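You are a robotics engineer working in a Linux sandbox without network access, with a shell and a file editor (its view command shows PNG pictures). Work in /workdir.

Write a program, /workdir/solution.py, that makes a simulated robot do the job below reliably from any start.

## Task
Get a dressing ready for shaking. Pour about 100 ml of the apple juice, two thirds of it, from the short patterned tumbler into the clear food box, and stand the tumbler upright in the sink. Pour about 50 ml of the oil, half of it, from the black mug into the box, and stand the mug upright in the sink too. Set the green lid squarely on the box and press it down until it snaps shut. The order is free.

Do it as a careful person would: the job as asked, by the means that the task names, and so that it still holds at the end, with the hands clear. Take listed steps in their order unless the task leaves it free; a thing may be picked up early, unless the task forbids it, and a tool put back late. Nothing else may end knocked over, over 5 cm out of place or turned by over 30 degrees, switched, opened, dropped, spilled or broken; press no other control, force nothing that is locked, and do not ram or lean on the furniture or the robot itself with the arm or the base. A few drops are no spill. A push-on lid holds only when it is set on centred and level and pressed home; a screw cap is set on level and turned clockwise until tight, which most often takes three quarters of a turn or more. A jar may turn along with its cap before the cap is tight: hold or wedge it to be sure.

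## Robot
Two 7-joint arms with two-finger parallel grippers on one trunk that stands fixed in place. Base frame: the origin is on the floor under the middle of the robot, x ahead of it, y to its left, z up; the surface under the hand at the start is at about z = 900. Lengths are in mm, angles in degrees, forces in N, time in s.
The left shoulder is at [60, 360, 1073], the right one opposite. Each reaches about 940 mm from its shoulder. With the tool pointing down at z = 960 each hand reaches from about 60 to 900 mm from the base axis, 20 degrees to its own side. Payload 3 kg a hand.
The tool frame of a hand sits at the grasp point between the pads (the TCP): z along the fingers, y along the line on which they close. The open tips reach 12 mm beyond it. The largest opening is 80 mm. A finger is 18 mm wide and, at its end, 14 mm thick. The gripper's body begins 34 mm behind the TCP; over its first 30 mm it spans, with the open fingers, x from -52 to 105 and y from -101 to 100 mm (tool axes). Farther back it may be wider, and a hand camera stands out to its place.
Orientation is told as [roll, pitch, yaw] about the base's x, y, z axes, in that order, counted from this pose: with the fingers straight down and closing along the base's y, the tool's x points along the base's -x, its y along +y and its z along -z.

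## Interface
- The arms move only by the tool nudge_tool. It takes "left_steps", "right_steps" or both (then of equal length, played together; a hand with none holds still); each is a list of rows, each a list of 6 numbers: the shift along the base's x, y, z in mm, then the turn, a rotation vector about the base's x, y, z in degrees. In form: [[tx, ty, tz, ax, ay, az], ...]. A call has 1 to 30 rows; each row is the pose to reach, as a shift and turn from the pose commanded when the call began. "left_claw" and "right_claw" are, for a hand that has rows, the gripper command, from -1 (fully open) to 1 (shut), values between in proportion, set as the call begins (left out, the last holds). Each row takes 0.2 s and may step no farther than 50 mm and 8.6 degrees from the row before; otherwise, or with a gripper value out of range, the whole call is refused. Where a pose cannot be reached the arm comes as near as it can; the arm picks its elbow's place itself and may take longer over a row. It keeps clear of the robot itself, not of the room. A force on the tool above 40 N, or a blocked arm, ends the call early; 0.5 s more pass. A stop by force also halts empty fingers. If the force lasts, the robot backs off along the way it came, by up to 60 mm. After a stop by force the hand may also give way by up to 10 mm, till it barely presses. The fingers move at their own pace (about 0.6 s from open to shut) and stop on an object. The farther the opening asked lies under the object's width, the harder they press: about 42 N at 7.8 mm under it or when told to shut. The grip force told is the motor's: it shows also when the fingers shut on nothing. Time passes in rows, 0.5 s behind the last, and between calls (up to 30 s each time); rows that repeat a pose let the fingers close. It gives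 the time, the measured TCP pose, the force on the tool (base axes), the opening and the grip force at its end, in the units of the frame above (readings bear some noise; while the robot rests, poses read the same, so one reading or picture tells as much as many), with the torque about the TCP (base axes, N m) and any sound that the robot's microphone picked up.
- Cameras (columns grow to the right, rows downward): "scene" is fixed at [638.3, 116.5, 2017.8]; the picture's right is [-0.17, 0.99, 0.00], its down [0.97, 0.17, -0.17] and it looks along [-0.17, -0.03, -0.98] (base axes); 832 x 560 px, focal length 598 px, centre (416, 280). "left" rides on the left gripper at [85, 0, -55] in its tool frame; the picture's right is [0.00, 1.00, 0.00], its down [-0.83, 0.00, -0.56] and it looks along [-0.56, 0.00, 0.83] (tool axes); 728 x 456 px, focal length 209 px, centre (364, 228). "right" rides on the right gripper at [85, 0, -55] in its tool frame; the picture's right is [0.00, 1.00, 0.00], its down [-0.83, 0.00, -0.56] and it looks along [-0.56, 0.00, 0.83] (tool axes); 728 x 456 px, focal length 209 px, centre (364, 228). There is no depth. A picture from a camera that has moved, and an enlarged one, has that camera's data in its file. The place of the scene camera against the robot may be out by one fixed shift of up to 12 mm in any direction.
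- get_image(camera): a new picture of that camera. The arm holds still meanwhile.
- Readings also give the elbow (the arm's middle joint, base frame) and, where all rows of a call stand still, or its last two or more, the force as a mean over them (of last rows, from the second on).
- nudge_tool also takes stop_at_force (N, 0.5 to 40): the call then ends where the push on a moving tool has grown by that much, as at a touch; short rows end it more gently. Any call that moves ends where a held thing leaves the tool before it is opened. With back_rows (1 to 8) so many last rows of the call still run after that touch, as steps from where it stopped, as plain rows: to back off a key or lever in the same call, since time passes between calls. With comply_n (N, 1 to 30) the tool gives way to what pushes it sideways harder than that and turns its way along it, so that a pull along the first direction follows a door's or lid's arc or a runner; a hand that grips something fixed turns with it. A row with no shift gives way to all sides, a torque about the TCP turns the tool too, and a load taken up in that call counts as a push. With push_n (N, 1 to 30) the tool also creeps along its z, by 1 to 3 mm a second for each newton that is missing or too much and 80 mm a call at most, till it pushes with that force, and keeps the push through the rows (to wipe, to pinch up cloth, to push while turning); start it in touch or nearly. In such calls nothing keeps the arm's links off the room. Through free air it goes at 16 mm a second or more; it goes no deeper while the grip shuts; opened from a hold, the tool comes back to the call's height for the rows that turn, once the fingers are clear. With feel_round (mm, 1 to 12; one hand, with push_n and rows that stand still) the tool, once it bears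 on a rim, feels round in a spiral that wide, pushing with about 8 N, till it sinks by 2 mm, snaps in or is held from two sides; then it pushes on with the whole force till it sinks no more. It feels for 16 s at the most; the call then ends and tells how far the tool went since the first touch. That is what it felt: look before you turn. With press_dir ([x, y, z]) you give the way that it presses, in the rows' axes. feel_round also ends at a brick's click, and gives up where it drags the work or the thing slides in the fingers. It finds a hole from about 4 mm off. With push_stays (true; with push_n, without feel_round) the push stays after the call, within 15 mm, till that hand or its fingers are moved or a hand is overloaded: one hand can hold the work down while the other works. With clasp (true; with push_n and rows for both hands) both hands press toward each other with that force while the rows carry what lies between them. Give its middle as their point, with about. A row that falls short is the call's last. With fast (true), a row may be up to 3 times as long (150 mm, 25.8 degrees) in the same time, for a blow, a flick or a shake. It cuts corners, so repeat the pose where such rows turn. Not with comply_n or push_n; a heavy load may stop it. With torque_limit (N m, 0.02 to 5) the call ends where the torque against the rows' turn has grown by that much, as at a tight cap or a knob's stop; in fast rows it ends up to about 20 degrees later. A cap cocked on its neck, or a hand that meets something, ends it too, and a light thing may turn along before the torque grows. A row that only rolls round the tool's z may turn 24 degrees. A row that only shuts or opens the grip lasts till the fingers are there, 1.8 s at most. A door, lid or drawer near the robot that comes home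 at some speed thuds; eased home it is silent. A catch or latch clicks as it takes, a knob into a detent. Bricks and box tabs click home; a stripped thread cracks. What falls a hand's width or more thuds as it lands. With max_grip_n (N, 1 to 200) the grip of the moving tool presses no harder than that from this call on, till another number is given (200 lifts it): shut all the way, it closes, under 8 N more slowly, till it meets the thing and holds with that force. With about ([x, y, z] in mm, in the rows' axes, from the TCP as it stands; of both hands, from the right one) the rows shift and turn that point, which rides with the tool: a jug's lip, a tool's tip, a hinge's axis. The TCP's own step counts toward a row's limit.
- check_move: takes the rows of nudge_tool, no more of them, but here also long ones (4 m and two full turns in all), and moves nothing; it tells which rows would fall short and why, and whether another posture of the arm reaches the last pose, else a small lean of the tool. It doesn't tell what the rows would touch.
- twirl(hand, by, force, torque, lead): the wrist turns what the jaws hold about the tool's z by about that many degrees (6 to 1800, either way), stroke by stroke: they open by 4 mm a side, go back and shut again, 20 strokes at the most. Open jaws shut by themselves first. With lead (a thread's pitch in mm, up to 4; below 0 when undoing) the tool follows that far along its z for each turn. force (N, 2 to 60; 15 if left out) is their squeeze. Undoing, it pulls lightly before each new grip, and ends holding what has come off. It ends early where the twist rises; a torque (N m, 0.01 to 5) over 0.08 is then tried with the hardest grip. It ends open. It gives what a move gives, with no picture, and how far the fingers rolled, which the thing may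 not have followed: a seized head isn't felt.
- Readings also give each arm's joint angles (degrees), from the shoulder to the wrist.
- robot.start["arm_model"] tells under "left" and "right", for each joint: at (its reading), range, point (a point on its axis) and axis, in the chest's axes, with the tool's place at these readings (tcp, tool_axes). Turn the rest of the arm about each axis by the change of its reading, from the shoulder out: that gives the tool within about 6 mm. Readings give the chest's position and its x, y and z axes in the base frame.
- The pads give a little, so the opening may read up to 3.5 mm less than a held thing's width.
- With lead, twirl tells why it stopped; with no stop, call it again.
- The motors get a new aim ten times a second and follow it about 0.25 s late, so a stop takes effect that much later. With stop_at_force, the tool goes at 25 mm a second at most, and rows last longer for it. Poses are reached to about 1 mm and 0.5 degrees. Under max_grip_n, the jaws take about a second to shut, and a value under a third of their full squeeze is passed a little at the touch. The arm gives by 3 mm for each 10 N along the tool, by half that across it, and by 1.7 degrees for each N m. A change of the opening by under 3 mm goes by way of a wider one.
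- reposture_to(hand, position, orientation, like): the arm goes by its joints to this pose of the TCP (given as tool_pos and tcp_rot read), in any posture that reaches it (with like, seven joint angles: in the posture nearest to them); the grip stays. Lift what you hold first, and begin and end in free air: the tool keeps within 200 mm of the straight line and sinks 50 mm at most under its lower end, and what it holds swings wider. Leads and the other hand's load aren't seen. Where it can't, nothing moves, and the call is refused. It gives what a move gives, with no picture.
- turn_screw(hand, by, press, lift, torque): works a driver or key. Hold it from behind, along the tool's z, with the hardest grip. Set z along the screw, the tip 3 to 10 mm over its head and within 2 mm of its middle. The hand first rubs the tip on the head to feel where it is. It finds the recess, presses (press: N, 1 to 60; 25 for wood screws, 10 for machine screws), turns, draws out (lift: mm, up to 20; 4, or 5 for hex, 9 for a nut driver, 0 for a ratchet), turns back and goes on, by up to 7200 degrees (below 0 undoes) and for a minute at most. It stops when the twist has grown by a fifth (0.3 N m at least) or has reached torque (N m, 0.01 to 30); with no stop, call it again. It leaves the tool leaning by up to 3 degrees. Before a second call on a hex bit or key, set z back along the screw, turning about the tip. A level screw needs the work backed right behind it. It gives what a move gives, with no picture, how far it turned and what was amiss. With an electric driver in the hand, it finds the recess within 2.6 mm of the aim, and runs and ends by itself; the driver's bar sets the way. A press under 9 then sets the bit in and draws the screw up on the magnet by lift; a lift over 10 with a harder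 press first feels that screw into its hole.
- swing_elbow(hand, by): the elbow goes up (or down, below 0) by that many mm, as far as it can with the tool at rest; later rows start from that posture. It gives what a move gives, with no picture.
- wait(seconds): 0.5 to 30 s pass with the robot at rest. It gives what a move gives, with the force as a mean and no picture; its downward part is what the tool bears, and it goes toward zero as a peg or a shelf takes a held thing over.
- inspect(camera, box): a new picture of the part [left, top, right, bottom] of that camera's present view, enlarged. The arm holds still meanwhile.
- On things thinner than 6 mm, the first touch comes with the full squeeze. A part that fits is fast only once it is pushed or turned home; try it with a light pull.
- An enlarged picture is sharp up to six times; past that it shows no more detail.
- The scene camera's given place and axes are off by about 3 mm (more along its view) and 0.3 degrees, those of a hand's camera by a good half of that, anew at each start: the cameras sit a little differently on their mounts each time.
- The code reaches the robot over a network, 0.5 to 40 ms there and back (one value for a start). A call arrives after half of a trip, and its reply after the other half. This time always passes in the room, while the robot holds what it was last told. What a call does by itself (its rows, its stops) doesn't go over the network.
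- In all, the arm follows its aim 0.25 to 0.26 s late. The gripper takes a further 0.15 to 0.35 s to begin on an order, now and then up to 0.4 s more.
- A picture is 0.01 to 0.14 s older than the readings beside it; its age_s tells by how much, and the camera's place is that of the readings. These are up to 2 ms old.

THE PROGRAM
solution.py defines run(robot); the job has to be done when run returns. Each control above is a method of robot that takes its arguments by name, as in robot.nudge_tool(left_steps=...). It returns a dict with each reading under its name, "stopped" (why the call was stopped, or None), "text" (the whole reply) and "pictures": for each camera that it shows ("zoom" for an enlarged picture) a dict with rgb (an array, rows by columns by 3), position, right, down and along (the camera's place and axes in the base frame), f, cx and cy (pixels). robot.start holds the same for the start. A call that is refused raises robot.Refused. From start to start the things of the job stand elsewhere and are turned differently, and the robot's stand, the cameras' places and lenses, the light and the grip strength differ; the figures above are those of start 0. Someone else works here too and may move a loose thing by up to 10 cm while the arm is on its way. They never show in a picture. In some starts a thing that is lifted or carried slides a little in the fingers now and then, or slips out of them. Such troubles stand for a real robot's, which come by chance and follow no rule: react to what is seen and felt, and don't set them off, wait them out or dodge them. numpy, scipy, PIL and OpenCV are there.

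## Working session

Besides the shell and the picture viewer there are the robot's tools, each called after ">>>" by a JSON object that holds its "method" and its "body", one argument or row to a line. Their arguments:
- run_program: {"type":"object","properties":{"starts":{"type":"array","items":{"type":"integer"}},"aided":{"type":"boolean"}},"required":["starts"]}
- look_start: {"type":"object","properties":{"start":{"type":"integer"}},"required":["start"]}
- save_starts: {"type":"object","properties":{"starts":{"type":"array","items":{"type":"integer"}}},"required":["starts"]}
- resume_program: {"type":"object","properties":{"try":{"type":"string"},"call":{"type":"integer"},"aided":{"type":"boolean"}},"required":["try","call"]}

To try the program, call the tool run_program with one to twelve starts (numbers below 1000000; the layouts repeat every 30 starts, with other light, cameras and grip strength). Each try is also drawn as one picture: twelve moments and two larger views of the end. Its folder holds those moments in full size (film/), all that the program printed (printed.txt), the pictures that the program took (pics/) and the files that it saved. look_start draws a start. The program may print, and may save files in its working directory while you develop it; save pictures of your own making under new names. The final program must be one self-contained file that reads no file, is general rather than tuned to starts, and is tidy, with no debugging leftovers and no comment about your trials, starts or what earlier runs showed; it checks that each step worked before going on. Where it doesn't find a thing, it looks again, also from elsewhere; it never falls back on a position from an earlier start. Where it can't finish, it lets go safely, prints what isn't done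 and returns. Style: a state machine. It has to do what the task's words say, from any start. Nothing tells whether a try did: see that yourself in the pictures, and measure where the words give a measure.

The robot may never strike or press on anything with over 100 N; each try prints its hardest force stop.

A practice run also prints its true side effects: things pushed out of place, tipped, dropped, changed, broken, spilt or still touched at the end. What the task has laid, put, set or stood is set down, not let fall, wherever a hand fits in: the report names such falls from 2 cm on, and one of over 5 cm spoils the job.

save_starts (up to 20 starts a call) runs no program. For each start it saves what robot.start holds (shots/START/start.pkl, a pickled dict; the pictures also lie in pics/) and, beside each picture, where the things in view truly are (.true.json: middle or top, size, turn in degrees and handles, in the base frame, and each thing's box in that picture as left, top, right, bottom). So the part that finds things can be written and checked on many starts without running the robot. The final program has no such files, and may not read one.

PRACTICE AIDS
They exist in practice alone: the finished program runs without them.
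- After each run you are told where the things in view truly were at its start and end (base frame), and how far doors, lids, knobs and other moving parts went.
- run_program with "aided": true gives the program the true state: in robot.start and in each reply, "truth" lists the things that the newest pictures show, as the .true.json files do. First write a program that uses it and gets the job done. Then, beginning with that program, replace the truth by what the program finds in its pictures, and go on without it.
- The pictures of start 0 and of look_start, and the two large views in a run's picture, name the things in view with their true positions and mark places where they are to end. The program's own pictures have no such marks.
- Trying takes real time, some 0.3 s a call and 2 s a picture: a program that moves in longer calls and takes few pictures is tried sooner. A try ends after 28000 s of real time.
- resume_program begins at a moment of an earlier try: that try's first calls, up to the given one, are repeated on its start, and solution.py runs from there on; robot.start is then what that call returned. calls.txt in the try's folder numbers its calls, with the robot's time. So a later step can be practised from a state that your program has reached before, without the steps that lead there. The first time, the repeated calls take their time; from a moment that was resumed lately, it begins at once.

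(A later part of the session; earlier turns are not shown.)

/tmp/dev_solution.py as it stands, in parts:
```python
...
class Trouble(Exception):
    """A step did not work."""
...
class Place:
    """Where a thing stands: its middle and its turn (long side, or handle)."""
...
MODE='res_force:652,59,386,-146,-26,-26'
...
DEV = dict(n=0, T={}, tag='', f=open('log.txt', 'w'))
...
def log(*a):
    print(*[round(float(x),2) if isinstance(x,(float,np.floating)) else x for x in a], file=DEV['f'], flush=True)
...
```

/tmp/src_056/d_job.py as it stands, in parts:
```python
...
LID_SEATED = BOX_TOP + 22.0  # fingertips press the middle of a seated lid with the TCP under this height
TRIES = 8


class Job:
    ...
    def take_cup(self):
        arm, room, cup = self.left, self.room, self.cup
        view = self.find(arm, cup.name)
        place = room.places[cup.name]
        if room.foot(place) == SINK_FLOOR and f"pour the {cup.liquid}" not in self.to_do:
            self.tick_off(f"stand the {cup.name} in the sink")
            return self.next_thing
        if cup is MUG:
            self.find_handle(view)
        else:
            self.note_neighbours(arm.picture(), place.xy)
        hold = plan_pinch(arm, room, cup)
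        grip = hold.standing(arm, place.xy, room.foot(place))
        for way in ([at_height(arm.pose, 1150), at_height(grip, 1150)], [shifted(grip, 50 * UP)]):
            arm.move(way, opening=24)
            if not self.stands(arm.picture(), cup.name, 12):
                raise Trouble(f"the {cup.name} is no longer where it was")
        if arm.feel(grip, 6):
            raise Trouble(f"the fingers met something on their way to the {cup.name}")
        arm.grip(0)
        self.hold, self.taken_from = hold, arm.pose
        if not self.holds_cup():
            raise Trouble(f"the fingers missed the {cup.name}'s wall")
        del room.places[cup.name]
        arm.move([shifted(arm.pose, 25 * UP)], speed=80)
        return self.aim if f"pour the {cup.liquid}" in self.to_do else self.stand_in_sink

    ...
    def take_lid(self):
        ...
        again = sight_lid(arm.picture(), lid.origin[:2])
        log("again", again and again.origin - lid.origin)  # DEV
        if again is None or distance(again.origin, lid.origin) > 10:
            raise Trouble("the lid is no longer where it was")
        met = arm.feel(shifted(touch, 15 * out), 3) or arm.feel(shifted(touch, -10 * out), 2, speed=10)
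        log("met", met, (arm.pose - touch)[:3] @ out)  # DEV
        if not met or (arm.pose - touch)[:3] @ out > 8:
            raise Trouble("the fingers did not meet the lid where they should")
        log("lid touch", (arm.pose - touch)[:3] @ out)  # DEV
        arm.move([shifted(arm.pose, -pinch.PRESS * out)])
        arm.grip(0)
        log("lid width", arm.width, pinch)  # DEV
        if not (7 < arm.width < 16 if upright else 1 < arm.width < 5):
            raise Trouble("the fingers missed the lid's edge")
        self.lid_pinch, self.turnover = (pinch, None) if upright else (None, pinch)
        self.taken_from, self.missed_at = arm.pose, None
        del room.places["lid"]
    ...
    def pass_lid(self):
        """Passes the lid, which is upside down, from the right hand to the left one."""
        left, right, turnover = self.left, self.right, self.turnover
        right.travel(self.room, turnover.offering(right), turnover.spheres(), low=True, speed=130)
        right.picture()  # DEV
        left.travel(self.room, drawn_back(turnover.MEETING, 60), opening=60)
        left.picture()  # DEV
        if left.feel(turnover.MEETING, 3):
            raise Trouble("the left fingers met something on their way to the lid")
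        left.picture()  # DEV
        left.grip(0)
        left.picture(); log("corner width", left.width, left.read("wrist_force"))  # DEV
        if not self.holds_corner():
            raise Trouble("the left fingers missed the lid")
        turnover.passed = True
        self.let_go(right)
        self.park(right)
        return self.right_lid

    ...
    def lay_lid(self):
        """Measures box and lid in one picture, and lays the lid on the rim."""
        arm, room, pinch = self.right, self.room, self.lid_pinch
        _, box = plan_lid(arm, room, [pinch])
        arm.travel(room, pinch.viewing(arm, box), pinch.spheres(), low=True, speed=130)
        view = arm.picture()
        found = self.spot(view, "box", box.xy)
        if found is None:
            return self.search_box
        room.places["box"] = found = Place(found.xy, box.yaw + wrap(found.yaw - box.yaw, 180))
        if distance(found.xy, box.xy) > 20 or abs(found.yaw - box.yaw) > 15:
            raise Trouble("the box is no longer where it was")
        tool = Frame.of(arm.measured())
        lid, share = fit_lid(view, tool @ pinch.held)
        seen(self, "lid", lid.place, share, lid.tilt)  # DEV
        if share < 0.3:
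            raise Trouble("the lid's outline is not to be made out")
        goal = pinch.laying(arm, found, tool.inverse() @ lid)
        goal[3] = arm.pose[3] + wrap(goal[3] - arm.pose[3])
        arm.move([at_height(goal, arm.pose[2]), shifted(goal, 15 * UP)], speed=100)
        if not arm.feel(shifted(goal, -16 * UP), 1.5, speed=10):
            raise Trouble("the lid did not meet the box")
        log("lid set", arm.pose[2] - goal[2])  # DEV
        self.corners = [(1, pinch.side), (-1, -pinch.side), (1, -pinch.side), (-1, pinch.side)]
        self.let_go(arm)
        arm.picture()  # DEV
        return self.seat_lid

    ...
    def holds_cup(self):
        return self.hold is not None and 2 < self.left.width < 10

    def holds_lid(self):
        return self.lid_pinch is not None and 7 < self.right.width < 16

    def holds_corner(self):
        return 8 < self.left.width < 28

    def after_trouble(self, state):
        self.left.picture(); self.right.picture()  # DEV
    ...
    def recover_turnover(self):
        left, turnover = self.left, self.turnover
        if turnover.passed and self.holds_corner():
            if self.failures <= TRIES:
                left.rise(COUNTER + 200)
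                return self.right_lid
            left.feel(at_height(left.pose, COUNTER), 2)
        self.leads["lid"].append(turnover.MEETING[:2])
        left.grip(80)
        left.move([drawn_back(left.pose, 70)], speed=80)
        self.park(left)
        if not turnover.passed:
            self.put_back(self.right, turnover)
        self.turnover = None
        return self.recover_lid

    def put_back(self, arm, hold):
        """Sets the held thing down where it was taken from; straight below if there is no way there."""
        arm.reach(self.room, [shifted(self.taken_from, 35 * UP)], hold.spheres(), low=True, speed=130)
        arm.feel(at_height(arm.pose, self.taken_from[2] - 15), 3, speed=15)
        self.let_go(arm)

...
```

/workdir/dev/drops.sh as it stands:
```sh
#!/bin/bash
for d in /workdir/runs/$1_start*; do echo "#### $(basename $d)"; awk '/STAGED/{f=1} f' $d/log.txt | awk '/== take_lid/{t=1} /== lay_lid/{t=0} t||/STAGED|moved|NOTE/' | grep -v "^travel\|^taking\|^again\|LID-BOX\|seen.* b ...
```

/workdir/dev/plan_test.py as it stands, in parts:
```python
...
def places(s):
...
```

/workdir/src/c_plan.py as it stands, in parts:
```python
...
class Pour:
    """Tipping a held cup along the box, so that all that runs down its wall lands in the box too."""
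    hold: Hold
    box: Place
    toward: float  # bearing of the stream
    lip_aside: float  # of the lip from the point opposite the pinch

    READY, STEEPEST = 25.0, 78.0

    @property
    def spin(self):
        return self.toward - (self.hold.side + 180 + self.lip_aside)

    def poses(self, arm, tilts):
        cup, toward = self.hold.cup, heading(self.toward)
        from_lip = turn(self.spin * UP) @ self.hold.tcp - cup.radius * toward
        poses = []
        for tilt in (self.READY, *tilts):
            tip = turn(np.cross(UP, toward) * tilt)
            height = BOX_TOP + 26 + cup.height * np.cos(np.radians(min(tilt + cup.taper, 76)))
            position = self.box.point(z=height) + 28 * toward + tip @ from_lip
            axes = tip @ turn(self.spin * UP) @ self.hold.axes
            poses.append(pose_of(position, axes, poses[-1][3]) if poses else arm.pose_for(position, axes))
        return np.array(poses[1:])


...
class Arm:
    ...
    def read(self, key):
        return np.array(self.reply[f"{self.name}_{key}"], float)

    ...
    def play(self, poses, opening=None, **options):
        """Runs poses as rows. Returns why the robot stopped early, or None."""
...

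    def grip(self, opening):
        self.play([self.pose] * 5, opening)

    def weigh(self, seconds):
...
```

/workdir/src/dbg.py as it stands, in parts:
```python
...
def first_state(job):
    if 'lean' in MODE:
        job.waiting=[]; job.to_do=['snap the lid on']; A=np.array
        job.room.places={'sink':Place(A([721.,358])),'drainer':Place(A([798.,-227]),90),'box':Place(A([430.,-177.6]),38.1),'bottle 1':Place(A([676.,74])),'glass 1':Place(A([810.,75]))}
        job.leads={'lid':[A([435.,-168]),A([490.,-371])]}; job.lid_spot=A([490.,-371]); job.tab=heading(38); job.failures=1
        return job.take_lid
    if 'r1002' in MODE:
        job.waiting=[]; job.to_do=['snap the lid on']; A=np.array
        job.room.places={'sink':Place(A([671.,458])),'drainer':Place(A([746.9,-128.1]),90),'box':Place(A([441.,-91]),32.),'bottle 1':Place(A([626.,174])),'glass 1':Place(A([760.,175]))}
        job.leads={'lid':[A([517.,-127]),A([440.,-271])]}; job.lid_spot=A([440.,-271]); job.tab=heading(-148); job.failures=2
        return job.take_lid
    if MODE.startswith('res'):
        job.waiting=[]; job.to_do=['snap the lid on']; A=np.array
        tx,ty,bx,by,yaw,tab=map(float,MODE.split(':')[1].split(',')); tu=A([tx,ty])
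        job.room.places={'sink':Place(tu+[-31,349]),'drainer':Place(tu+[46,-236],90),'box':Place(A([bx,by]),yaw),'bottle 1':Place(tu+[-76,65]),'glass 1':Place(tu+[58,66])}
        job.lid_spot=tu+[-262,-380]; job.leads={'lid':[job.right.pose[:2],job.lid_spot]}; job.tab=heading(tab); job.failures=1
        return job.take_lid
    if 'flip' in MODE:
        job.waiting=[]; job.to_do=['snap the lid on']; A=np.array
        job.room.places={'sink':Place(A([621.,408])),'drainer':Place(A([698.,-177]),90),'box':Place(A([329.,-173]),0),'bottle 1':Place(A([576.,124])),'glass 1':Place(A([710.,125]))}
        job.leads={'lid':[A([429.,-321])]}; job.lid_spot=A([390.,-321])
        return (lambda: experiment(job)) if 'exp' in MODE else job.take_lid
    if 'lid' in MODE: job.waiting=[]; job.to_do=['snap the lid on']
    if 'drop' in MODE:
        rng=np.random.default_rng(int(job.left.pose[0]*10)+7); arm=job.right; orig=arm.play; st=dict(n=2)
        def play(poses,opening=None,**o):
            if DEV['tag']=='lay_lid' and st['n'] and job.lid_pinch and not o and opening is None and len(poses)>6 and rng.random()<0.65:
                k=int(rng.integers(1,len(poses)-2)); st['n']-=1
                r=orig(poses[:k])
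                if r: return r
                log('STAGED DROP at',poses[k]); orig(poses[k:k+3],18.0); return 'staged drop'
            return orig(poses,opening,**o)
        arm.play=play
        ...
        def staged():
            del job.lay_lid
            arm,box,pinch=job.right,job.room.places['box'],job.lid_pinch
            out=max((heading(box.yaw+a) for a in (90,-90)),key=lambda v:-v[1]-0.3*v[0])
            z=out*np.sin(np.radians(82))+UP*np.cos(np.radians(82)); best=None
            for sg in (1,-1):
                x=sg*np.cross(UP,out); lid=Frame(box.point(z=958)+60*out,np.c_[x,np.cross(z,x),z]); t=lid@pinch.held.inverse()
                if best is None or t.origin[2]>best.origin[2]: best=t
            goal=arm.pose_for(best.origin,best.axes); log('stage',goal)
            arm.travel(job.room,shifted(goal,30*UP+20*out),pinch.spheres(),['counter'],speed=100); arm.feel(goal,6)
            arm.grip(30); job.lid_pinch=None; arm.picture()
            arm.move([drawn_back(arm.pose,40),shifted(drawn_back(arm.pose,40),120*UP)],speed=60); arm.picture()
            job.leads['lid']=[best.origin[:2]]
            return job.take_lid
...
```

```bash
cd /workdir; python - <<'EOF'
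p='src/c_plan.py'; s=open(p).read()
def rep(a,b):
    global s
    assert s.count(a)==1,(s.count(a),a)
    s=s.replace(a,b)
rep('''    @property
    def width(self):
        return float(self.read("grip_width"))
''','''    @property  # DEV
    def width(self):  # DEV
        return float(self.read("grip_width"))  # DEV
    def holds(self, least, most):
        """Whether the fingers squeeze something of a thickness in this range."""
        return least < self.read("grip_width") < most and self.read("grip_force") > 10
''')
rep('''    def grip(self, opening):
        self.play([self.pose] * 5, opening)
''','''    def grip(self, opening, **options):
        return self.play([self.pose] * 5, opening, **options)

    def pinch_softly(self):
        """Shuts lightly before it squeezes, so that a finger does not strike a thing that cannot give way."""
        stopped = self.grip(0, max_grip_n=14) or self.grip(0, max_grip_n=200)
        if stopped:
            raise Trouble(f"the {self.name} fingers stopped while shutting: {stopped}")
''')
open(p,'w').write(s)
p='src/d_job.py'; s=open(p).read()
rep('''        arm.grip(0)
        log("lid width", arm.width, pinch)  # DEV
        if not (7 < arm.width < 16 if upright else 1 < arm.width < 5):
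''','''        arm.pinch_softly()
        log("lid width", arm.width, float(arm.read("grip_force")), arm.read("wrist_force"), pinch)  # DEV
        if not (arm.holds(*BORDER) if upright else arm.holds(*SKIRT)):
''')
rep('''self.hold is not None and 2 < self.left.width < 10''','''self.hold is not None and self.left.holds(*CUP_WALL)''')
rep('''self.lid_pinch is not None and 7 < self.right.width < 16''','''self.lid_pinch is not None and self.right.holds(*BORDER)''')
rep('''
    def holds_corner(self):
        return 8 < self.left.width < 28
''','')
rep('''        if not self.holds_corner():
''','''        if not left.holds(*CORNER):
''')
rep('''turnover.passed and self.holds_corner()''','''turnover.passed and left.holds(*CORNER)''')
rep('''TRIES = 8
''','''CUP_WALL, BORDER, SKIRT, CORNER = (2, 10), (7, 16), (1, 5), (8, 28)  # what the fingers read on these parts
TRIES = 8
''')
rep('''        if share < 0.3:
            raise''','''        if share < 0.3:
            self.put_back(arm, pinch)
            raise''')
open(p,'w').write(s)
EOF
grep -n "width" src/[a-d]_*.py | grep -v "# DEV" | grep -v "mark\|Mark\|length" ; grep -h "right_grip_force\|left_grip_force" runs/056_start9[0-3]/printed.txt | head -3; grep -h " f[0-9. ]* t " runs/0[12]*/log.txt 2>/dev/null | grep -E "tumbler|mug" | sed 's/.* w \([0-9.]*\) f \([0-9.]*\).*/\1 \2/' | sort -k2 -n | awk 'NR<=4||NR%60==0'
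```

```text
src/b_vision.py:46:    width: float = 1.0
src/c_plan.py:542:        return least < self.read("grip_width") < most and self.read("grip_force") > 10
0.0 17.3
4.0 22.2
5.9 22.6
5.8 22.8
5.7 28.3
```

```bash
cd /workdir; grep -h "fell short" runs/04[3-9]_*/log.txt runs/05*/log.txt | wc -l; python - <<'EOF'
p='src/c_plan.py'; s=open(p).read()
def rep(a,b):
    global s
    assert s.count(a)==1,(s.count(a),a)
    s=s.replace(a,b)
rep('self.read("grip_force") > 10','self.read("grip_force") > 5')
rep('''    def grip(self, opening, **options):
        return self.play([self.pose] * 5, opening, **options)

    def pinch_softly(self):
        """Shuts lightly before it squeezes, so that a finger does not strike a thing that cannot give way."""
        stopped = self.grip(0, max_grip_n=14) or self.grip(0, max_grip_n=200)
        if stopped:
            raise Trouble(f"the {self.name} fingers stopped while shutting: {stopped}")
''','''    def open_fingers(self, opening):
        self.play([self.pose] * 5, opening)

    def shut_fingers(self, softly=False):
        """softly keeps a finger from striking a thing that cannot give way: the full squeeze comes after the touch."""
        for options in [{"max_grip_n": 14}, {"max_grip_n": 200}] if softly else [{}]:
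            stopped = self.play([self.pose] * 5, 0, **options)
            if stopped:
                raise Trouble(f"the {self.name} fingers stopped while shutting: {stopped}")
''')
open(p,'w').write(s)
p='src/d_job.py'; s=open(p).read()
s=s.replace('arm.pinch_softly()','arm.shut_fingers(softly=True)').replace('.grip(0)','.shut_fingers()').replace('.grip(','.open_fingers(')
open(p,'w').write(s)
p='src/dbg.py'; s=open(p).read()
s=s.replace('arm.grip(30)','arm.open_fingers(30)')
s=s.replace("""job.to_do=['snap the lid on']
    if 'drop' in MODE:""","""job.to_do=['snap the lid on']
    if 'lid' in MODE:
        nxt=job.next_thing
        def next_thing():
            t=DEV['T'].get('patterned tumbler')
            if t: job.room.places['drainer']=Place(t['c'][:2]+[46,-236],90)
            return nxt()
        job.next_thing=next_thing
    if 'drop' in MODE:""")
s=s.replace("st=dict(n=2)","st=dict(n=3)").replace("log('STAGED DROP at',poses[k]);","job.failures=0; log('STAGED DROP at',poses[k]);")
open(p,'w').write(s)
EOF
grep -n "_fingers" src/d_job.py; ./build.sh lid_drop; sed -i 's/\^lid touch/^lid touch\\|^lidplan ((/' dev/drops.sh
```

```text
0
188:        arm.shut_fingers()
268:        arm.open_fingers(24)
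316:        arm.shut_fingers(softly=True)
364:        left.shut_fingers()
384:        arm.open_fingers(80)
526:        left.open_fingers(80)
1731 ../solution.py
```

>>> {"method": "run_program", "body": {
  "starts": [4,9,22,8,1,15,14,2,27,20],
  "aided": true
}}

```text
start 4: the program ran to its end; ended at 131 s after 71 calls; force stops 0; side effects: none; picture: runs/060_start4/film.png
truly, at the start (base frame, mm): patterned tumbler middle [652.0, 109.0, 946.0], turned -78.0 degrees; food box middle [287.0, -76.0, 930.0], turned 80.0 degrees; sink bowl top [621.0, 458.0, 750.0], turned -90.0 degrees; mug middle [371.0, 403.0, 941.0], turned -7.0 degrees; beer bottle middle [576.0, 174.0, 1004.0], turned -90.0 degrees; dish drainer middle [698.0, -127.0, 950.0], turned -90.0 degrees; mixer tap spout middle [829.0, 578.0, 1170.0], turned to 24.0 degrees (shut 0.0, open 60.0); dish brush middle [489.0, 125.0, 922.0], turned -24.0 degrees; table fork middle [449.0, 212.0, 907.0], turned -17.0 degrees; tall glass middle [710.0, 175.0, 964.0], turned -82.0 degrees; lid middle [390.0, -271.0, 913.0], turned -90.0 degrees; soap pump middle [868.0, 227.0, 1056.0], slid to -0.0 (shut 0.0, open 11.0)
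truly, at the end (base frame, mm): patterned tumbler middle [652.0, 109.0, 946.0], turned -78.0 degrees; food box middle [288.0, -78.0, 930.0], turned 79.0 degrees; sink bowl top [621.0, 458.0, 750.0], turned -90.0 degrees; mug middle [371.0, 403.0, 941.0], turned -7.0 degrees; beer bottle middle [576.0, 174.0, 1004.0], turned -90.0 degrees; table fork middle [449.0, 212.0, 907.0], turned -17.0 degrees; mixer tap spout middle [829.0, 578.0, 1170.0], turned to 24.0 degrees (shut 0.0, open 60.0); sink plug middle [365.0, 680.0, 913.0], turned -90.0 degrees; funnel middle [605.0, -665.0, 962.0], turned -90.0 degrees; tall glass middle [710.0, 175.0, 964.0], turned -82.0 degrees
truly, parts that move: mixer tap spout turns from 0 (shut) to 60 (open) degrees: 24 at the start, 24 to 24 on the way, 24 at the end; soap pump slides from 0 (shut) to 11 (open) mm: -0 at the start, -0 to -0 on the way, -0 at the end; relief valve slides from 0 (shut) to 8 (open) mm: -0 at the start, -0 to -0 on the way, -0 at the end; sprayer plunger slides from 0 (shut) to 85 (open) mm: 0 at the start, 0 to 0 on the way, 0 at the end; thumb lever turns from 0 (shut) to 14 (open) degrees: -0 at the start, -0 to -0 on the way, -0 at the end
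take_lid: the right hand stopped on its way: stopped in row 5 (right hand): the held thing left the tool; the commanded pose is now the measured one
lay_lid: the right hand stopped on its way: staged drop
All done.

start 9: the program ran to its end; ended at 105 s after 54 calls; force stops 0; side effects: none; picture: runs/060_start9/film.png
truly, at the start (base frame, mm): patterned tumbler middle [652.0, 9.0, 946.0], turned -78.0 degrees; food box middle [380.0, -150.0, 930.0], turned -90.0 degrees; sink bowl top [621.0, 358.0, 750.0], turned -90.0 degrees; mug middle [336.0, 368.0, 941.0], turned -131.0 degrees; mixer tap spout middle [829.0, 478.0, 1170.0], turned to 24.0 degrees (shut 0.0, open 60.0); beer bottle middle [576.0, 74.0, 1004.0], turned -90.0 degrees; dish drainer middle [698.0, -227.0, 950.0], turned -90.0 degrees; dish brush middle [489.0, 25.0, 922.0], turned -24.0 degrees; lid middle [390.0, -371.0, 913.0], turned -90.0 degrees; soap pump middle [868.0, 127.0, 1056.0], slid to -0.0 (shut 0.0, open 11.0); tall glass middle [710.0, 75.0, 964.0], turned -82.0 degrees; chequered chopping board middle [927.0, 291.0, 1072.0], turned -90.0 degrees; table fork middle [449.0, 112.0, 907.0], turned -17.0 degrees; pump collar middle [872.0, 130.0, 973.0], turned -86.0 degrees; tall glass middle [810.0, 78.0, 964.0], turned -65.0 degrees
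truly, at the end (base frame, mm): patterned tumbler middle [652.0, 9.0, 946.0], turned -78.0 degrees; food box middle [381.0, -153.0, 930.0], turned -92.0 degrees; sink bowl top [621.0, 358.0, 750.0], turned -90.0 degrees; mug middle [336.0, 368.0, 941.0], turned -131.0 degrees; sink plug middle [365.0, 580.0, 913.0], turned -90.0 degrees; mixer tap spout middle [829.0, 478.0, 1170.0], turned to 24.0 degrees (shut 0.0, open 60.0); spoon middle [375.0, 750.0, 909.0], turned -78.0 degrees; relief valve middle [628.0, -613.0, 960.0], slid to -0.0 (shut 0.0, open 8.0); beer bottle middle [576.0, 74.0, 1004.0], turned -90.0 degrees
truly, parts that move: mixer tap spout turns from 0 (shut) to 60 (open) degrees: 24 at the start, 24 to 24 on the way, 24 at the end; soap pump slides from 0 (shut) to 11 (open) mm: -0 at the start, -0 to -0 on the way, -0 at the end; relief valve slides from 0 (shut) to 8 (open) mm: -0 at the start, -0 to -0 on the way, -0 at the end; sprayer plunger slides from 0 (shut) to 85 (open) mm: 0 at the start, 0 to 0 on the way, 0 at the end; thumb lever turns from 0 (shut) to 14 (open) degrees: -0 at the start, -0 to -0 on the way, -0 at the end
lay_lid: the right hand stopped on its way: staged drop
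All done.

start 22: the program ran to its end; ended at 75 s after 35 calls; force stops 0; side effects: none; picture: runs/060_start22/film.png
truly, at the start (base frame, mm): patterned tumbler middle [702.0, 109.0, 946.0], turned -78.0 degrees; food box middle [452.0, -86.0, 930.0], turned 155.0 degrees; sink bowl top [671.0, 458.0, 750.0], turned -90.0 degrees; mug middle [405.0, 454.0, 941.0], turned -162.0 degrees; beer bottle middle [626.0, 174.0, 1004.0], turned -90.0 degrees; table fork middle [499.0, 212.0, 907.0], turned -17.0 degrees; mixer tap spout middle [879.0, 578.0, 1170.0], turned to 24.0 degrees (shut 0.0, open 60.0); tall glass middle [760.0, 175.0, 964.0], turned -82.0 degrees; dish brush middle [539.0, 125.0, 922.0], turned -24.0 degrees; lid middle [440.0, -271.0, 913.0], turned -90.0 degrees; sink plug middle [415.0, 680.0, 913.0], turned -90.0 degrees; soap pump middle [918.0, 227.0, 1056.0], slid to -0.0 (shut 0.0, open 11.0); chequered chopping board middle [977.0, 391.0, 1072.0], turned -90.0 degrees
truly, at the end (base frame, mm): patterned tumbler middle [702.0, 109.0, 946.0], turned -78.0 degrees; food box middle [450.0, -81.0, 930.0], turned 155.0 degrees; sink bowl top [671.0, 458.0, 750.0], turned -90.0 degrees; mug middle [405.0, 454.0, 941.0], turned -162.0 degrees; table fork middle [499.0, 212.0, 907.0], turned -17.0 degrees; beer bottle middle [626.0, 174.0, 1004.0], turned -90.0 degrees; sink plug middle [415.0, 680.0, 913.0], turned -90.0 degrees
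truly, parts that move: mixer tap spout turns from 0 (shut) to 60 (open) degrees: 24 at the start, 24 to 24 on the way, 24 at the end; soap pump slides from 0 (shut) to 11 (open) mm: -0 at the start, -0 to -0 on the way, -0 at the end; relief valve slides from 0 (shut) to 8 (open) mm: -0 at the start, -0 to -0 on the way, -0 at the end; sprayer plunger slides from 0 (shut) to 85 (open) mm: 0 at the start, 0 to 0 on the way, 0 at the end
All done.

start 8: the program ran to its end; ended at 163 s after 89 calls; force stops 0; side effects: none; picture: runs/060_start8/film.png
truly, at the start (base frame, mm): patterned tumbler middle [652.0, 59.0, 946.0], turned -78.0 degrees; food box middle [386.0, -146.0, 930.0], turned -26.0 degrees; sink bowl top [621.0, 408.0, 750.0], turned -90.0 degrees; mug middle [327.0, 433.0, 941.0], turned -129.0 degrees; beer bottle middle [576.0, 124.0, 1004.0], turned -90.0 degrees; table fork middle [449.0, 162.0, 907.0], turned -17.0 degrees; tall glass middle [710.0, 125.0, 964.0], turned -82.0 degrees; dish brush middle [489.0, 75.0, 922.0], turned -24.0 degrees; dish drainer middle [698.0, -177.0, 950.0], turned -90.0 degrees; mixer tap spout middle [829.0, 528.0, 1170.0], turned to 24.0 degrees (shut 0.0, open 60.0); soap pump middle [868.0, 177.0, 1056.0], slid to -0.0 (shut 0.0, open 11.0); tall glass middle [810.0, 128.0, 964.0], turned -65.0 degrees; lid middle [390.0, -321.0, 913.0], turned -90.0 degrees; pump collar middle [872.0, 180.0, 973.0], turned -86.0 degrees
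truly, at the end (base frame, mm): patterned tumbler middle [652.0, 59.0, 946.0], turned -78.0 degrees; food box middle [380.0, -140.0, 930.0], turned -27.0 degrees; sink bowl top [621.0, 408.0, 750.0], turned -90.0 degrees; mug middle [327.0, 433.0, 941.0], turned -129.0 degrees; sink plug middle [365.0, 630.0, 913.0], turned -90.0 degrees; mixer tap spout middle [829.0, 528.0, 1170.0], turned to 24.0 degrees (shut 0.0, open 60.0); beer bottle middle [576.0, 124.0, 1004.0], turned -90.0 degrees; table fork middle [449.0, 162.0, 907.0], turned -17.0 degrees; relief valve middle [628.0, -563.0, 960.0], slid to -0.0 (shut 0.0, open 8.0); funnel middle [605.0, -715.0, 962.0], turned -90.0 degrees
truly, parts that move: mixer tap spout turns from 0 (shut) to 60 (open) degrees: 24 at the start, 24 to 24 on the way, 24 at the end; soap pump slides from 0 (shut) to 11 (open) mm: -0 at the start, -0 to -0 on the way, -0 at the end; relief valve slides from 0 (shut) to 8 (open) mm: -0 at the start, -0 to -0 on the way, -0 at the end; sprayer plunger slides from 0 (shut) to 85 (open) mm: 0 at the start, 0 to 0 on the way, 0 at the end; thumb lever turns from 0 (shut) to 14 (open) degrees: -0 at the start, -0 to -0 on the way, -0 at the end
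lay_lid: the right hand stopped on its way: staged drop
lay_lid: the right hand stopped on its way: staged drop
lay_lid: the right hand stopped on its way: staged drop
All done.

start 1: the program ran to its end; ended at 106 s after 84 calls; force stops 0; side effects: none; picture: runs/060_start1/film.png
truly, at the start (base frame, mm): patterned tumbler middle [652.0, 59.0, 946.0], turned -78.0 degrees; food box middle [434.0, -132.0, 930.0], turned -90.0 degrees; sink bowl top [621.0, 408.0, 750.0], turned -90.0 degrees; mug middle [318.0, 503.0, 941.0], turned 179.0 degrees; dish drainer middle [698.0, -177.0, 950.0], turned -90.0 degrees; beer bottle middle [576.0, 124.0, 1004.0], turned -90.0 degrees; dish brush middle [489.0, 75.0, 922.0], turned -24.0 degrees; table fork middle [449.0, 162.0, 907.0], turned -17.0 degrees; tall glass middle [710.0, 125.0, 964.0], turned -82.0 degrees; pressure sprayer bottle middle [891.0, 39.0, 993.0], turned -90.0 degrees; lid middle [390.0, -321.0, 913.0], turned -90.0 degrees; tall glass middle [810.0, 128.0, 964.0], turned -65.0 degrees; soap pump middle [868.0, 177.0, 1056.0], slid to -0.0 (shut 0.0, open 11.0); mixer tap spout middle [829.0, 528.0, 1170.0], turned to 24.0 degrees (shut 0.0, open 60.0); pump collar middle [872.0, 181.0, 973.0], turned -86.0 degrees
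truly, at the end (base frame, mm): patterned tumbler middle [652.0, 59.0, 946.0], turned -78.0 degrees; food box middle [434.0, -132.0, 930.0], turned -90.0 degrees; sink bowl top [621.0, 408.0, 750.0], turned -90.0 degrees; mug middle [318.0, 503.0, 941.0], turned 179.0 degrees; sink plug middle [365.0, 630.0, 913.0], turned -90.0 degrees; mixer tap spout middle [829.0, 528.0, 1170.0], turned to 24.0 degrees (shut 0.0, open 60.0); beer bottle middle [576.0, 124.0, 1004.0], turned -90.0 degrees; table fork middle [449.0, 162.0, 907.0], turned -17.0 degrees; relief valve middle [628.0, -563.0, 960.0], slid to -0.0 (shut 0.0, open 8.0); funnel middle [605.0, -715.0, 962.0], turned -90.0 degrees
truly, parts that move: soap pump slides from 0 (shut) to 11 (open) mm: -0 at the start, -0 to -0 on the way, -0 at the end; mixer tap spout turns from 0 (shut) to 60 (open) degrees: 24 at the start, 24 to 24 on the way, 24 at the end; relief valve slides from 0 (shut) to 8 (open) mm: -0 at the start, -0 to -0 on the way, -0 at the end; sprayer plunger slides from 0 (shut) to 85 (open) mm: 0 at the start, 0 to 0 on the way, 0 at the end
lay_lid: the right hand stopped on its way: staged drop
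take_lid: no room to slide the lid out
take_lid: no room to slide the lid out
take_lid: no room to slide the lid out
take_lid: no room to slide the lid out
take_lid: no room to slide the lid out
take_lid: no room to slide the lid out
take_lid: no room to slide the lid out
take_lid: no room to slide the lid out
Not done: snap the lid on

start 15: the program ran to its end; ended at 248 s after 134 calls; force stops 0; side effects: none; picture: runs/060_start15/film.png
truly, at the start (base frame, mm): patterned tumbler middle [702.0, 59.0, 946.0], turned -78.0 degrees; food box middle [483.0, -134.0, 930.0], turned 96.0 degrees; sink bowl top [671.0, 408.0, 750.0], turned -90.0 degrees; mug middle [334.0, 407.0, 941.0], turned 76.0 degrees; lid middle [440.0, -321.0, 913.0], turned -90.0 degrees; beer bottle middle [626.0, 124.0, 1004.0], turned -90.0 degrees; table fork middle [499.0, 162.0, 907.0], turned -17.0 degrees; dish drainer middle [748.0, -177.0, 950.0], turned -90.0 degrees; tall glass middle [760.0, 125.0, 964.0], turned -82.0 degrees; dish brush middle [539.0, 75.0, 922.0], turned -24.0 degrees; soap pump middle [918.0, 177.0, 1056.0], slid to -0.0 (shut 0.0, open 11.0); mixer tap spout middle [879.0, 528.0, 1170.0], turned to 24.0 degrees (shut 0.0, open 60.0); pump collar middle [922.0, 180.0, 973.0], turned -86.0 degrees; tall glass middle [860.0, 128.0, 964.0], turned -65.0 degrees
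truly, at the end (base frame, mm): patterned tumbler middle [702.0, 59.0, 946.0], turned -78.0 degrees; food box middle [470.0, -126.0, 930.0], turned 93.0 degrees; sink bowl top [671.0, 408.0, 750.0], turned -90.0 degrees; mug middle [334.0, 407.0, 941.0], turned 76.0 degrees; sink plug middle [415.0, 630.0, 913.0], turned -90.0 degrees; table fork middle [499.0, 162.0, 907.0], turned -17.0 degrees; beer bottle middle [626.0, 124.0, 1004.0], turned -90.0 degrees; mixer tap spout middle [879.0, 528.0, 1170.0], turned to 24.0 degrees (shut 0.0, open 60.0)
truly, parts that move: soap pump slides from 0 (shut) to 11 (open) mm: -0 at the start, -0 to -0 on the way, -0 at the end; mixer tap spout turns from 0 (shut) to 60 (open) degrees: 24 at the start, 24 to 24 on the way, 24 at the end; relief valve slides from 0 (shut) to 8 (open) mm: -0 at the start, -0 to -0 on the way, -0 at the end; sprayer plunger slides from 0 (shut) to 85 (open) mm: 0 at the start, 0 to 0 on the way, 0 at the end
lay_lid: the right hand stopped on its way: staged drop
press_lid: the lid still rides on the rim
press_lid: the lid still rides on the rim
press_lid: the lid still rides on the rim
press_lid: the lid still rides on the rim
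lay_lid: the right hand stopped on its way: staged drop
All done.

start 14: the program ran to its end; ended at 215 s after 126 calls; force stops 0; side effects: none; picture: runs/060_start14/film.png
truly, at the start (base frame, mm): patterned tumbler middle [652.0, 59.0, 946.0], turned -78.0 degrees; food box middle [329.0, -173.0, 930.0], turned 0.0 degrees; sink bowl top [621.0, 408.0, 750.0], turned -90.0 degrees; mug middle [325.0, 323.0, 941.0], turned -3.0 degrees; beer bottle middle [576.0, 124.0, 1004.0], turned -90.0 degrees; tall glass middle [710.0, 125.0, 964.0], turned -82.0 degrees; soap pump middle [868.0, 177.0, 1056.0], slid to -0.0 (shut 0.0, open 11.0); dish drainer middle [698.0, -177.0, 950.0], turned -90.0 degrees; table fork middle [449.0, 162.0, 907.0], turned -17.0 degrees; pump collar middle [872.0, 180.0, 973.0], turned -86.0 degrees; mixer tap spout middle [829.0, 528.0, 1170.0], turned to 24.0 degrees (shut 0.0, open 60.0); tall glass middle [810.0, 128.0, 964.0], turned -65.0 degrees; dish brush middle [489.0, 75.0, 922.0], turned -24.0 degrees; lid middle [390.0, -321.0, 913.0], turned -90.0 degrees; chequered chopping board middle [927.0, 341.0, 1072.0], turned -90.0 degrees; soap dispenser middle [872.0, 180.0, 965.0], turned -86.0 degrees
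truly, at the end (base frame, mm): patterned tumbler middle [652.0, 59.0, 946.0], turned -78.0 degrees; food box middle [323.0, -172.0, 930.0], turned -2.0 degrees; sink bowl top [621.0, 408.0, 750.0], turned -90.0 degrees; mug middle [325.0, 323.0, 941.0], turned -3.0 degrees; sink plug middle [365.0, 630.0, 913.0], turned -90.0 degrees; mixer tap spout middle [829.0, 528.0, 1170.0], turned to 24.0 degrees (shut 0.0, open 60.0); beer bottle middle [576.0, 124.0, 1004.0], turned -90.0 degrees; table fork middle [449.0, 162.0, 907.0], turned -17.0 degrees; funnel middle [605.0, -715.0, 962.0], turned -90.0 degrees
truly, parts that move: soap pump slides from 0 (shut) to 11 (open) mm: -0 at the start, -0 to -0 on the way, -0 at the end; mixer tap spout turns from 0 (shut) to 60 (open) degrees: 24 at the start, 24 to 24 on the way, 24 at the end; relief valve slides from 0 (shut) to 8 (open) mm: -0 at the start, -0 to -0 on the way, -0 at the end; sprayer plunger slides from 0 (shut) to 85 (open) mm: 0 at the start, 0 to 0 on the way, 0 at the end
lay_lid: the right hand stopped on its way: staged drop
lay_lid: the right hand stopped on its way: stopped in row 7 (right hand): the held thing left the tool; the commanded pose is now the measured one
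lay_lid: the right hand stopped on its way: staged drop
press_lid: the lid does not snap
press_lid: the lid does not snap
press_lid: the lid does not snap
All done.

start 2: the program ran to its end; ended at 148 s after 83 calls; force stops 0; side effects: none; picture: runs/060_start2/film.png
truly, at the start (base frame, mm): patterned tumbler middle [752.0, 109.0, 946.0], turned -78.0 degrees; food box middle [582.0, -79.0, 930.0], turned 86.0 degrees; sink bowl top [721.0, 458.0, 750.0], turned -90.0 degrees; mug middle [377.0, 363.0, 941.0], turned 124.0 degrees; table fork middle [549.0, 212.0, 907.0], turned -17.0 degrees; beer bottle middle [676.0, 174.0, 1004.0], turned -90.0 degrees; lid middle [490.0, -271.0, 913.0], turned -90.0 degrees; dish brush middle [589.0, 125.0, 922.0], turned -24.0 degrees; dish drainer middle [798.0, -127.0, 950.0], turned -90.0 degrees; sink plug middle [465.0, 680.0, 913.0], turned -90.0 degrees; tall glass middle [810.0, 175.0, 964.0], turned -82.0 degrees
truly, at the end (base frame, mm): patterned tumbler middle [752.0, 109.0, 946.0], turned -78.0 degrees; food box middle [588.0, -72.0, 930.0], turned 84.0 degrees; sink bowl top [721.0, 458.0, 750.0], turned -90.0 degrees; mug middle [377.0, 363.0, 941.0], turned 124.0 degrees; table fork middle [549.0, 212.0, 907.0], turned -17.0 degrees; sink plug middle [465.0, 680.0, 913.0], turned -90.0 degrees; beer bottle middle [676.0, 174.0, 1004.0], turned -90.0 degrees
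truly, parts that move: relief valve slides from 0 (shut) to 8 (open) mm: -0 at the start, -0 to -0 on the way, -0 at the end; sprayer plunger slides from 0 (shut) to 85 (open) mm: 0 at the start, 0 to 0 on the way, 0 at the end; soap pump slides from 0 (shut) to 11 (open) mm: -0 at the start, -0 to -0 on the way, -0 at the end
lay_lid: the right hand stopped on its way: staged drop
take_lid: the lid could not be pinched as it lay
lay_lid: the right hand stopped on its way: staged drop
All done.

start 27: the program ran to its end; ended at 76 s after 35 calls; force stops 0; side effects: none; picture: runs/060_start27/film.png
truly, at the start (base frame, mm): patterned tumbler middle [752.0, 9.0, 946.0], turned -78.0 degrees; food box middle [426.0, -175.0, 930.0], turned 141.0 degrees; sink bowl top [721.0, 358.0, 750.0], turned -90.0 degrees; mug middle [451.0, 285.0, 941.0], turned 180.0 degrees; lid middle [490.0, -371.0, 913.0], turned -90.0 degrees; table fork middle [549.0, 112.0, 907.0], turned -17.0 degrees; beer bottle middle [676.0, 74.0, 1004.0], turned -90.0 degrees; dish drainer middle [798.0, -227.0, 950.0], turned -90.0 degrees; dish brush middle [589.0, 25.0, 922.0], turned -24.0 degrees; relief valve middle [728.0, -613.0, 960.0], slid to -0.0 (shut 0.0, open 8.0); sprayer pump head middle [739.0, -522.0, 945.0], turned -5.0 degrees; sprayer plunger middle [715.0, -629.0, 928.0], slid to 0.0 (shut 0.0, open 85.0); tall glass middle [810.0, 75.0, 964.0], turned -82.0 degrees
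truly, at the end (base frame, mm): patterned tumbler middle [752.0, 9.0, 946.0], turned -78.0 degrees; food box middle [428.0, -174.0, 930.0], turned 139.0 degrees; sink bowl top [721.0, 358.0, 750.0], turned -90.0 degrees; mug middle [451.0, 285.0, 941.0], turned 180.0 degrees; sink plug middle [465.0, 580.0, 913.0], turned -90.0 degrees; spoon middle [475.0, 750.0, 909.0], turned -78.0 degrees
truly, parts that move: relief valve slides from 0 (shut) to 8 (open) mm: -0 at the start, -0 to -0 on the way, -0 at the end; sprayer plunger slides from 0 (shut) to 85 (open) mm: 0 at the start, 0 to 0 on the way, 0 at the end; soap pump slides from 0 (shut) to 11 (open) mm: -0 at the start, -0 to -0 on the way, -0 at the end; thumb lever turns from 0 (shut) to 14 (open) degrees: -0 at the start, -0 to -0 on the way, -0 at the end; dishwasher power button slides from 0 (shut) to 2 (open) mm: -0 at the start, -0 to -0 on the way, -0 at the end; dishwasher program dial turns from 0 (shut) to 240 (open) degrees: 0 at the start, 0 to 0 on the way, 0 at the end
All done.

start 20: the program ran to its end; ended at 152 s after 88 calls; force stops 0; side effects: none; picture: runs/060_start20/film.png
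truly, at the start (base frame, mm): patterned tumbler middle [752.0, 109.0, 946.0], turned -78.0 degrees; food box middle [428.0, -89.0, 930.0], turned -177.0 degrees; sink bowl top [721.0, 458.0, 750.0], turned -90.0 degrees; mug middle [457.0, 552.0, 941.0], turned -73.0 degrees; table fork middle [549.0, 212.0, 907.0], turned -17.0 degrees; beer bottle middle [676.0, 174.0, 1004.0], turned -90.0 degrees; dish brush middle [589.0, 125.0, 922.0], turned -24.0 degrees; lid middle [490.0, -271.0, 913.0], turned -90.0 degrees; dish drainer middle [798.0, -127.0, 950.0], turned -90.0 degrees; tall glass middle [810.0, 175.0, 964.0], turned -82.0 degrees
truly, at the end (base frame, mm): patterned tumbler middle [752.0, 109.0, 946.0], turned -78.0 degrees; food box middle [425.0, -90.0, 930.0], turned -178.0 degrees; sink bowl top [721.0, 458.0, 750.0], turned -90.0 degrees; mug middle [457.0, 552.0, 941.0], turned -73.0 degrees; table fork middle [549.0, 212.0, 907.0], turned -17.0 degrees; sink plug middle [465.0, 680.0, 913.0], turned -90.0 degrees; beer bottle middle [676.0, 174.0, 1004.0], turned -90.0 degrees
truly, parts that move: relief valve slides from 0 (shut) to 8 (open) mm: -0 at the start, -0 to -0 on the way, -0 at the end; sprayer plunger slides from 0 (shut) to 85 (open) mm: 0 at the start, 0 to 0 on the way, 0 at the end
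lay_lid: the right hand stopped on its way: staged drop
lay_lid: the right hand stopped on its way: staged drop
lay_lid: the right hand stopped on its way: staged drop
All done.
```

```bash
cd /workdir; ls; cat build.sh; wc -l src/*; cat dev/drops.sh; ls runs | tail -15
```

```text
__pycache__
build.sh
dev
log.txt
pics
runs
shots
solution.py
src
start0
#!/bin/bash
# build.sh MODE : dev build;  build.sh final : strips the dev lines
cd /workdir/src
if [ "$1" = final ]; then cat a_geom.py b_vision.py c_plan.py d_job.py | grep -v '# DEV$' > ../solution.py
else (cat a_geom.py b_vision.py c_plan.py; echo "MODE='$1'"; cat dbg.py d_job.py) > ../solution.py; fi
python -m py_compile ../solution.py && (python -m pyflakes ../solution.py 2>/dev/null; wc -l ../solution.py)
   172 src/a_geom.py
   220 src/b_vision.py
   661 src/c_plan.py
   548 src/d_job.py
   129 src/dbg.py
    89 src/x_aided1.py
    93 src/x_aided2.py
    88 src/x_aided3.py
  2000 total
#!/bin/bash
for d in /workdir/runs/$1_start*; do echo "#### $(basename $d)"; awk '/STAGED/{f=1} f' $d/log.txt | awk '/== take_lid/{t=1} /== lay_lid/{t=0} t||/STAGED|moved|NOTE/' | grep -v "^travel\|^taking\|^again\|LID-BOX\|seen.* box\|pushed\|pressed\|snap\|^== \|^lid touch\|^lidplan ((" | sed 's/, Place(xy=array.*))) \[/ [/; s/LidPinch//; s/ err (.*//; s/np.float64//g; s/array//g' | cut -c1-${2:-105}; done
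056_start98
056_start99
057_start98
058_start98
059_start98
060_start1
060_start14
060_start15
060_start2
060_start20
060_start22
060_start27
060_start4
060_start8
060_start9
```

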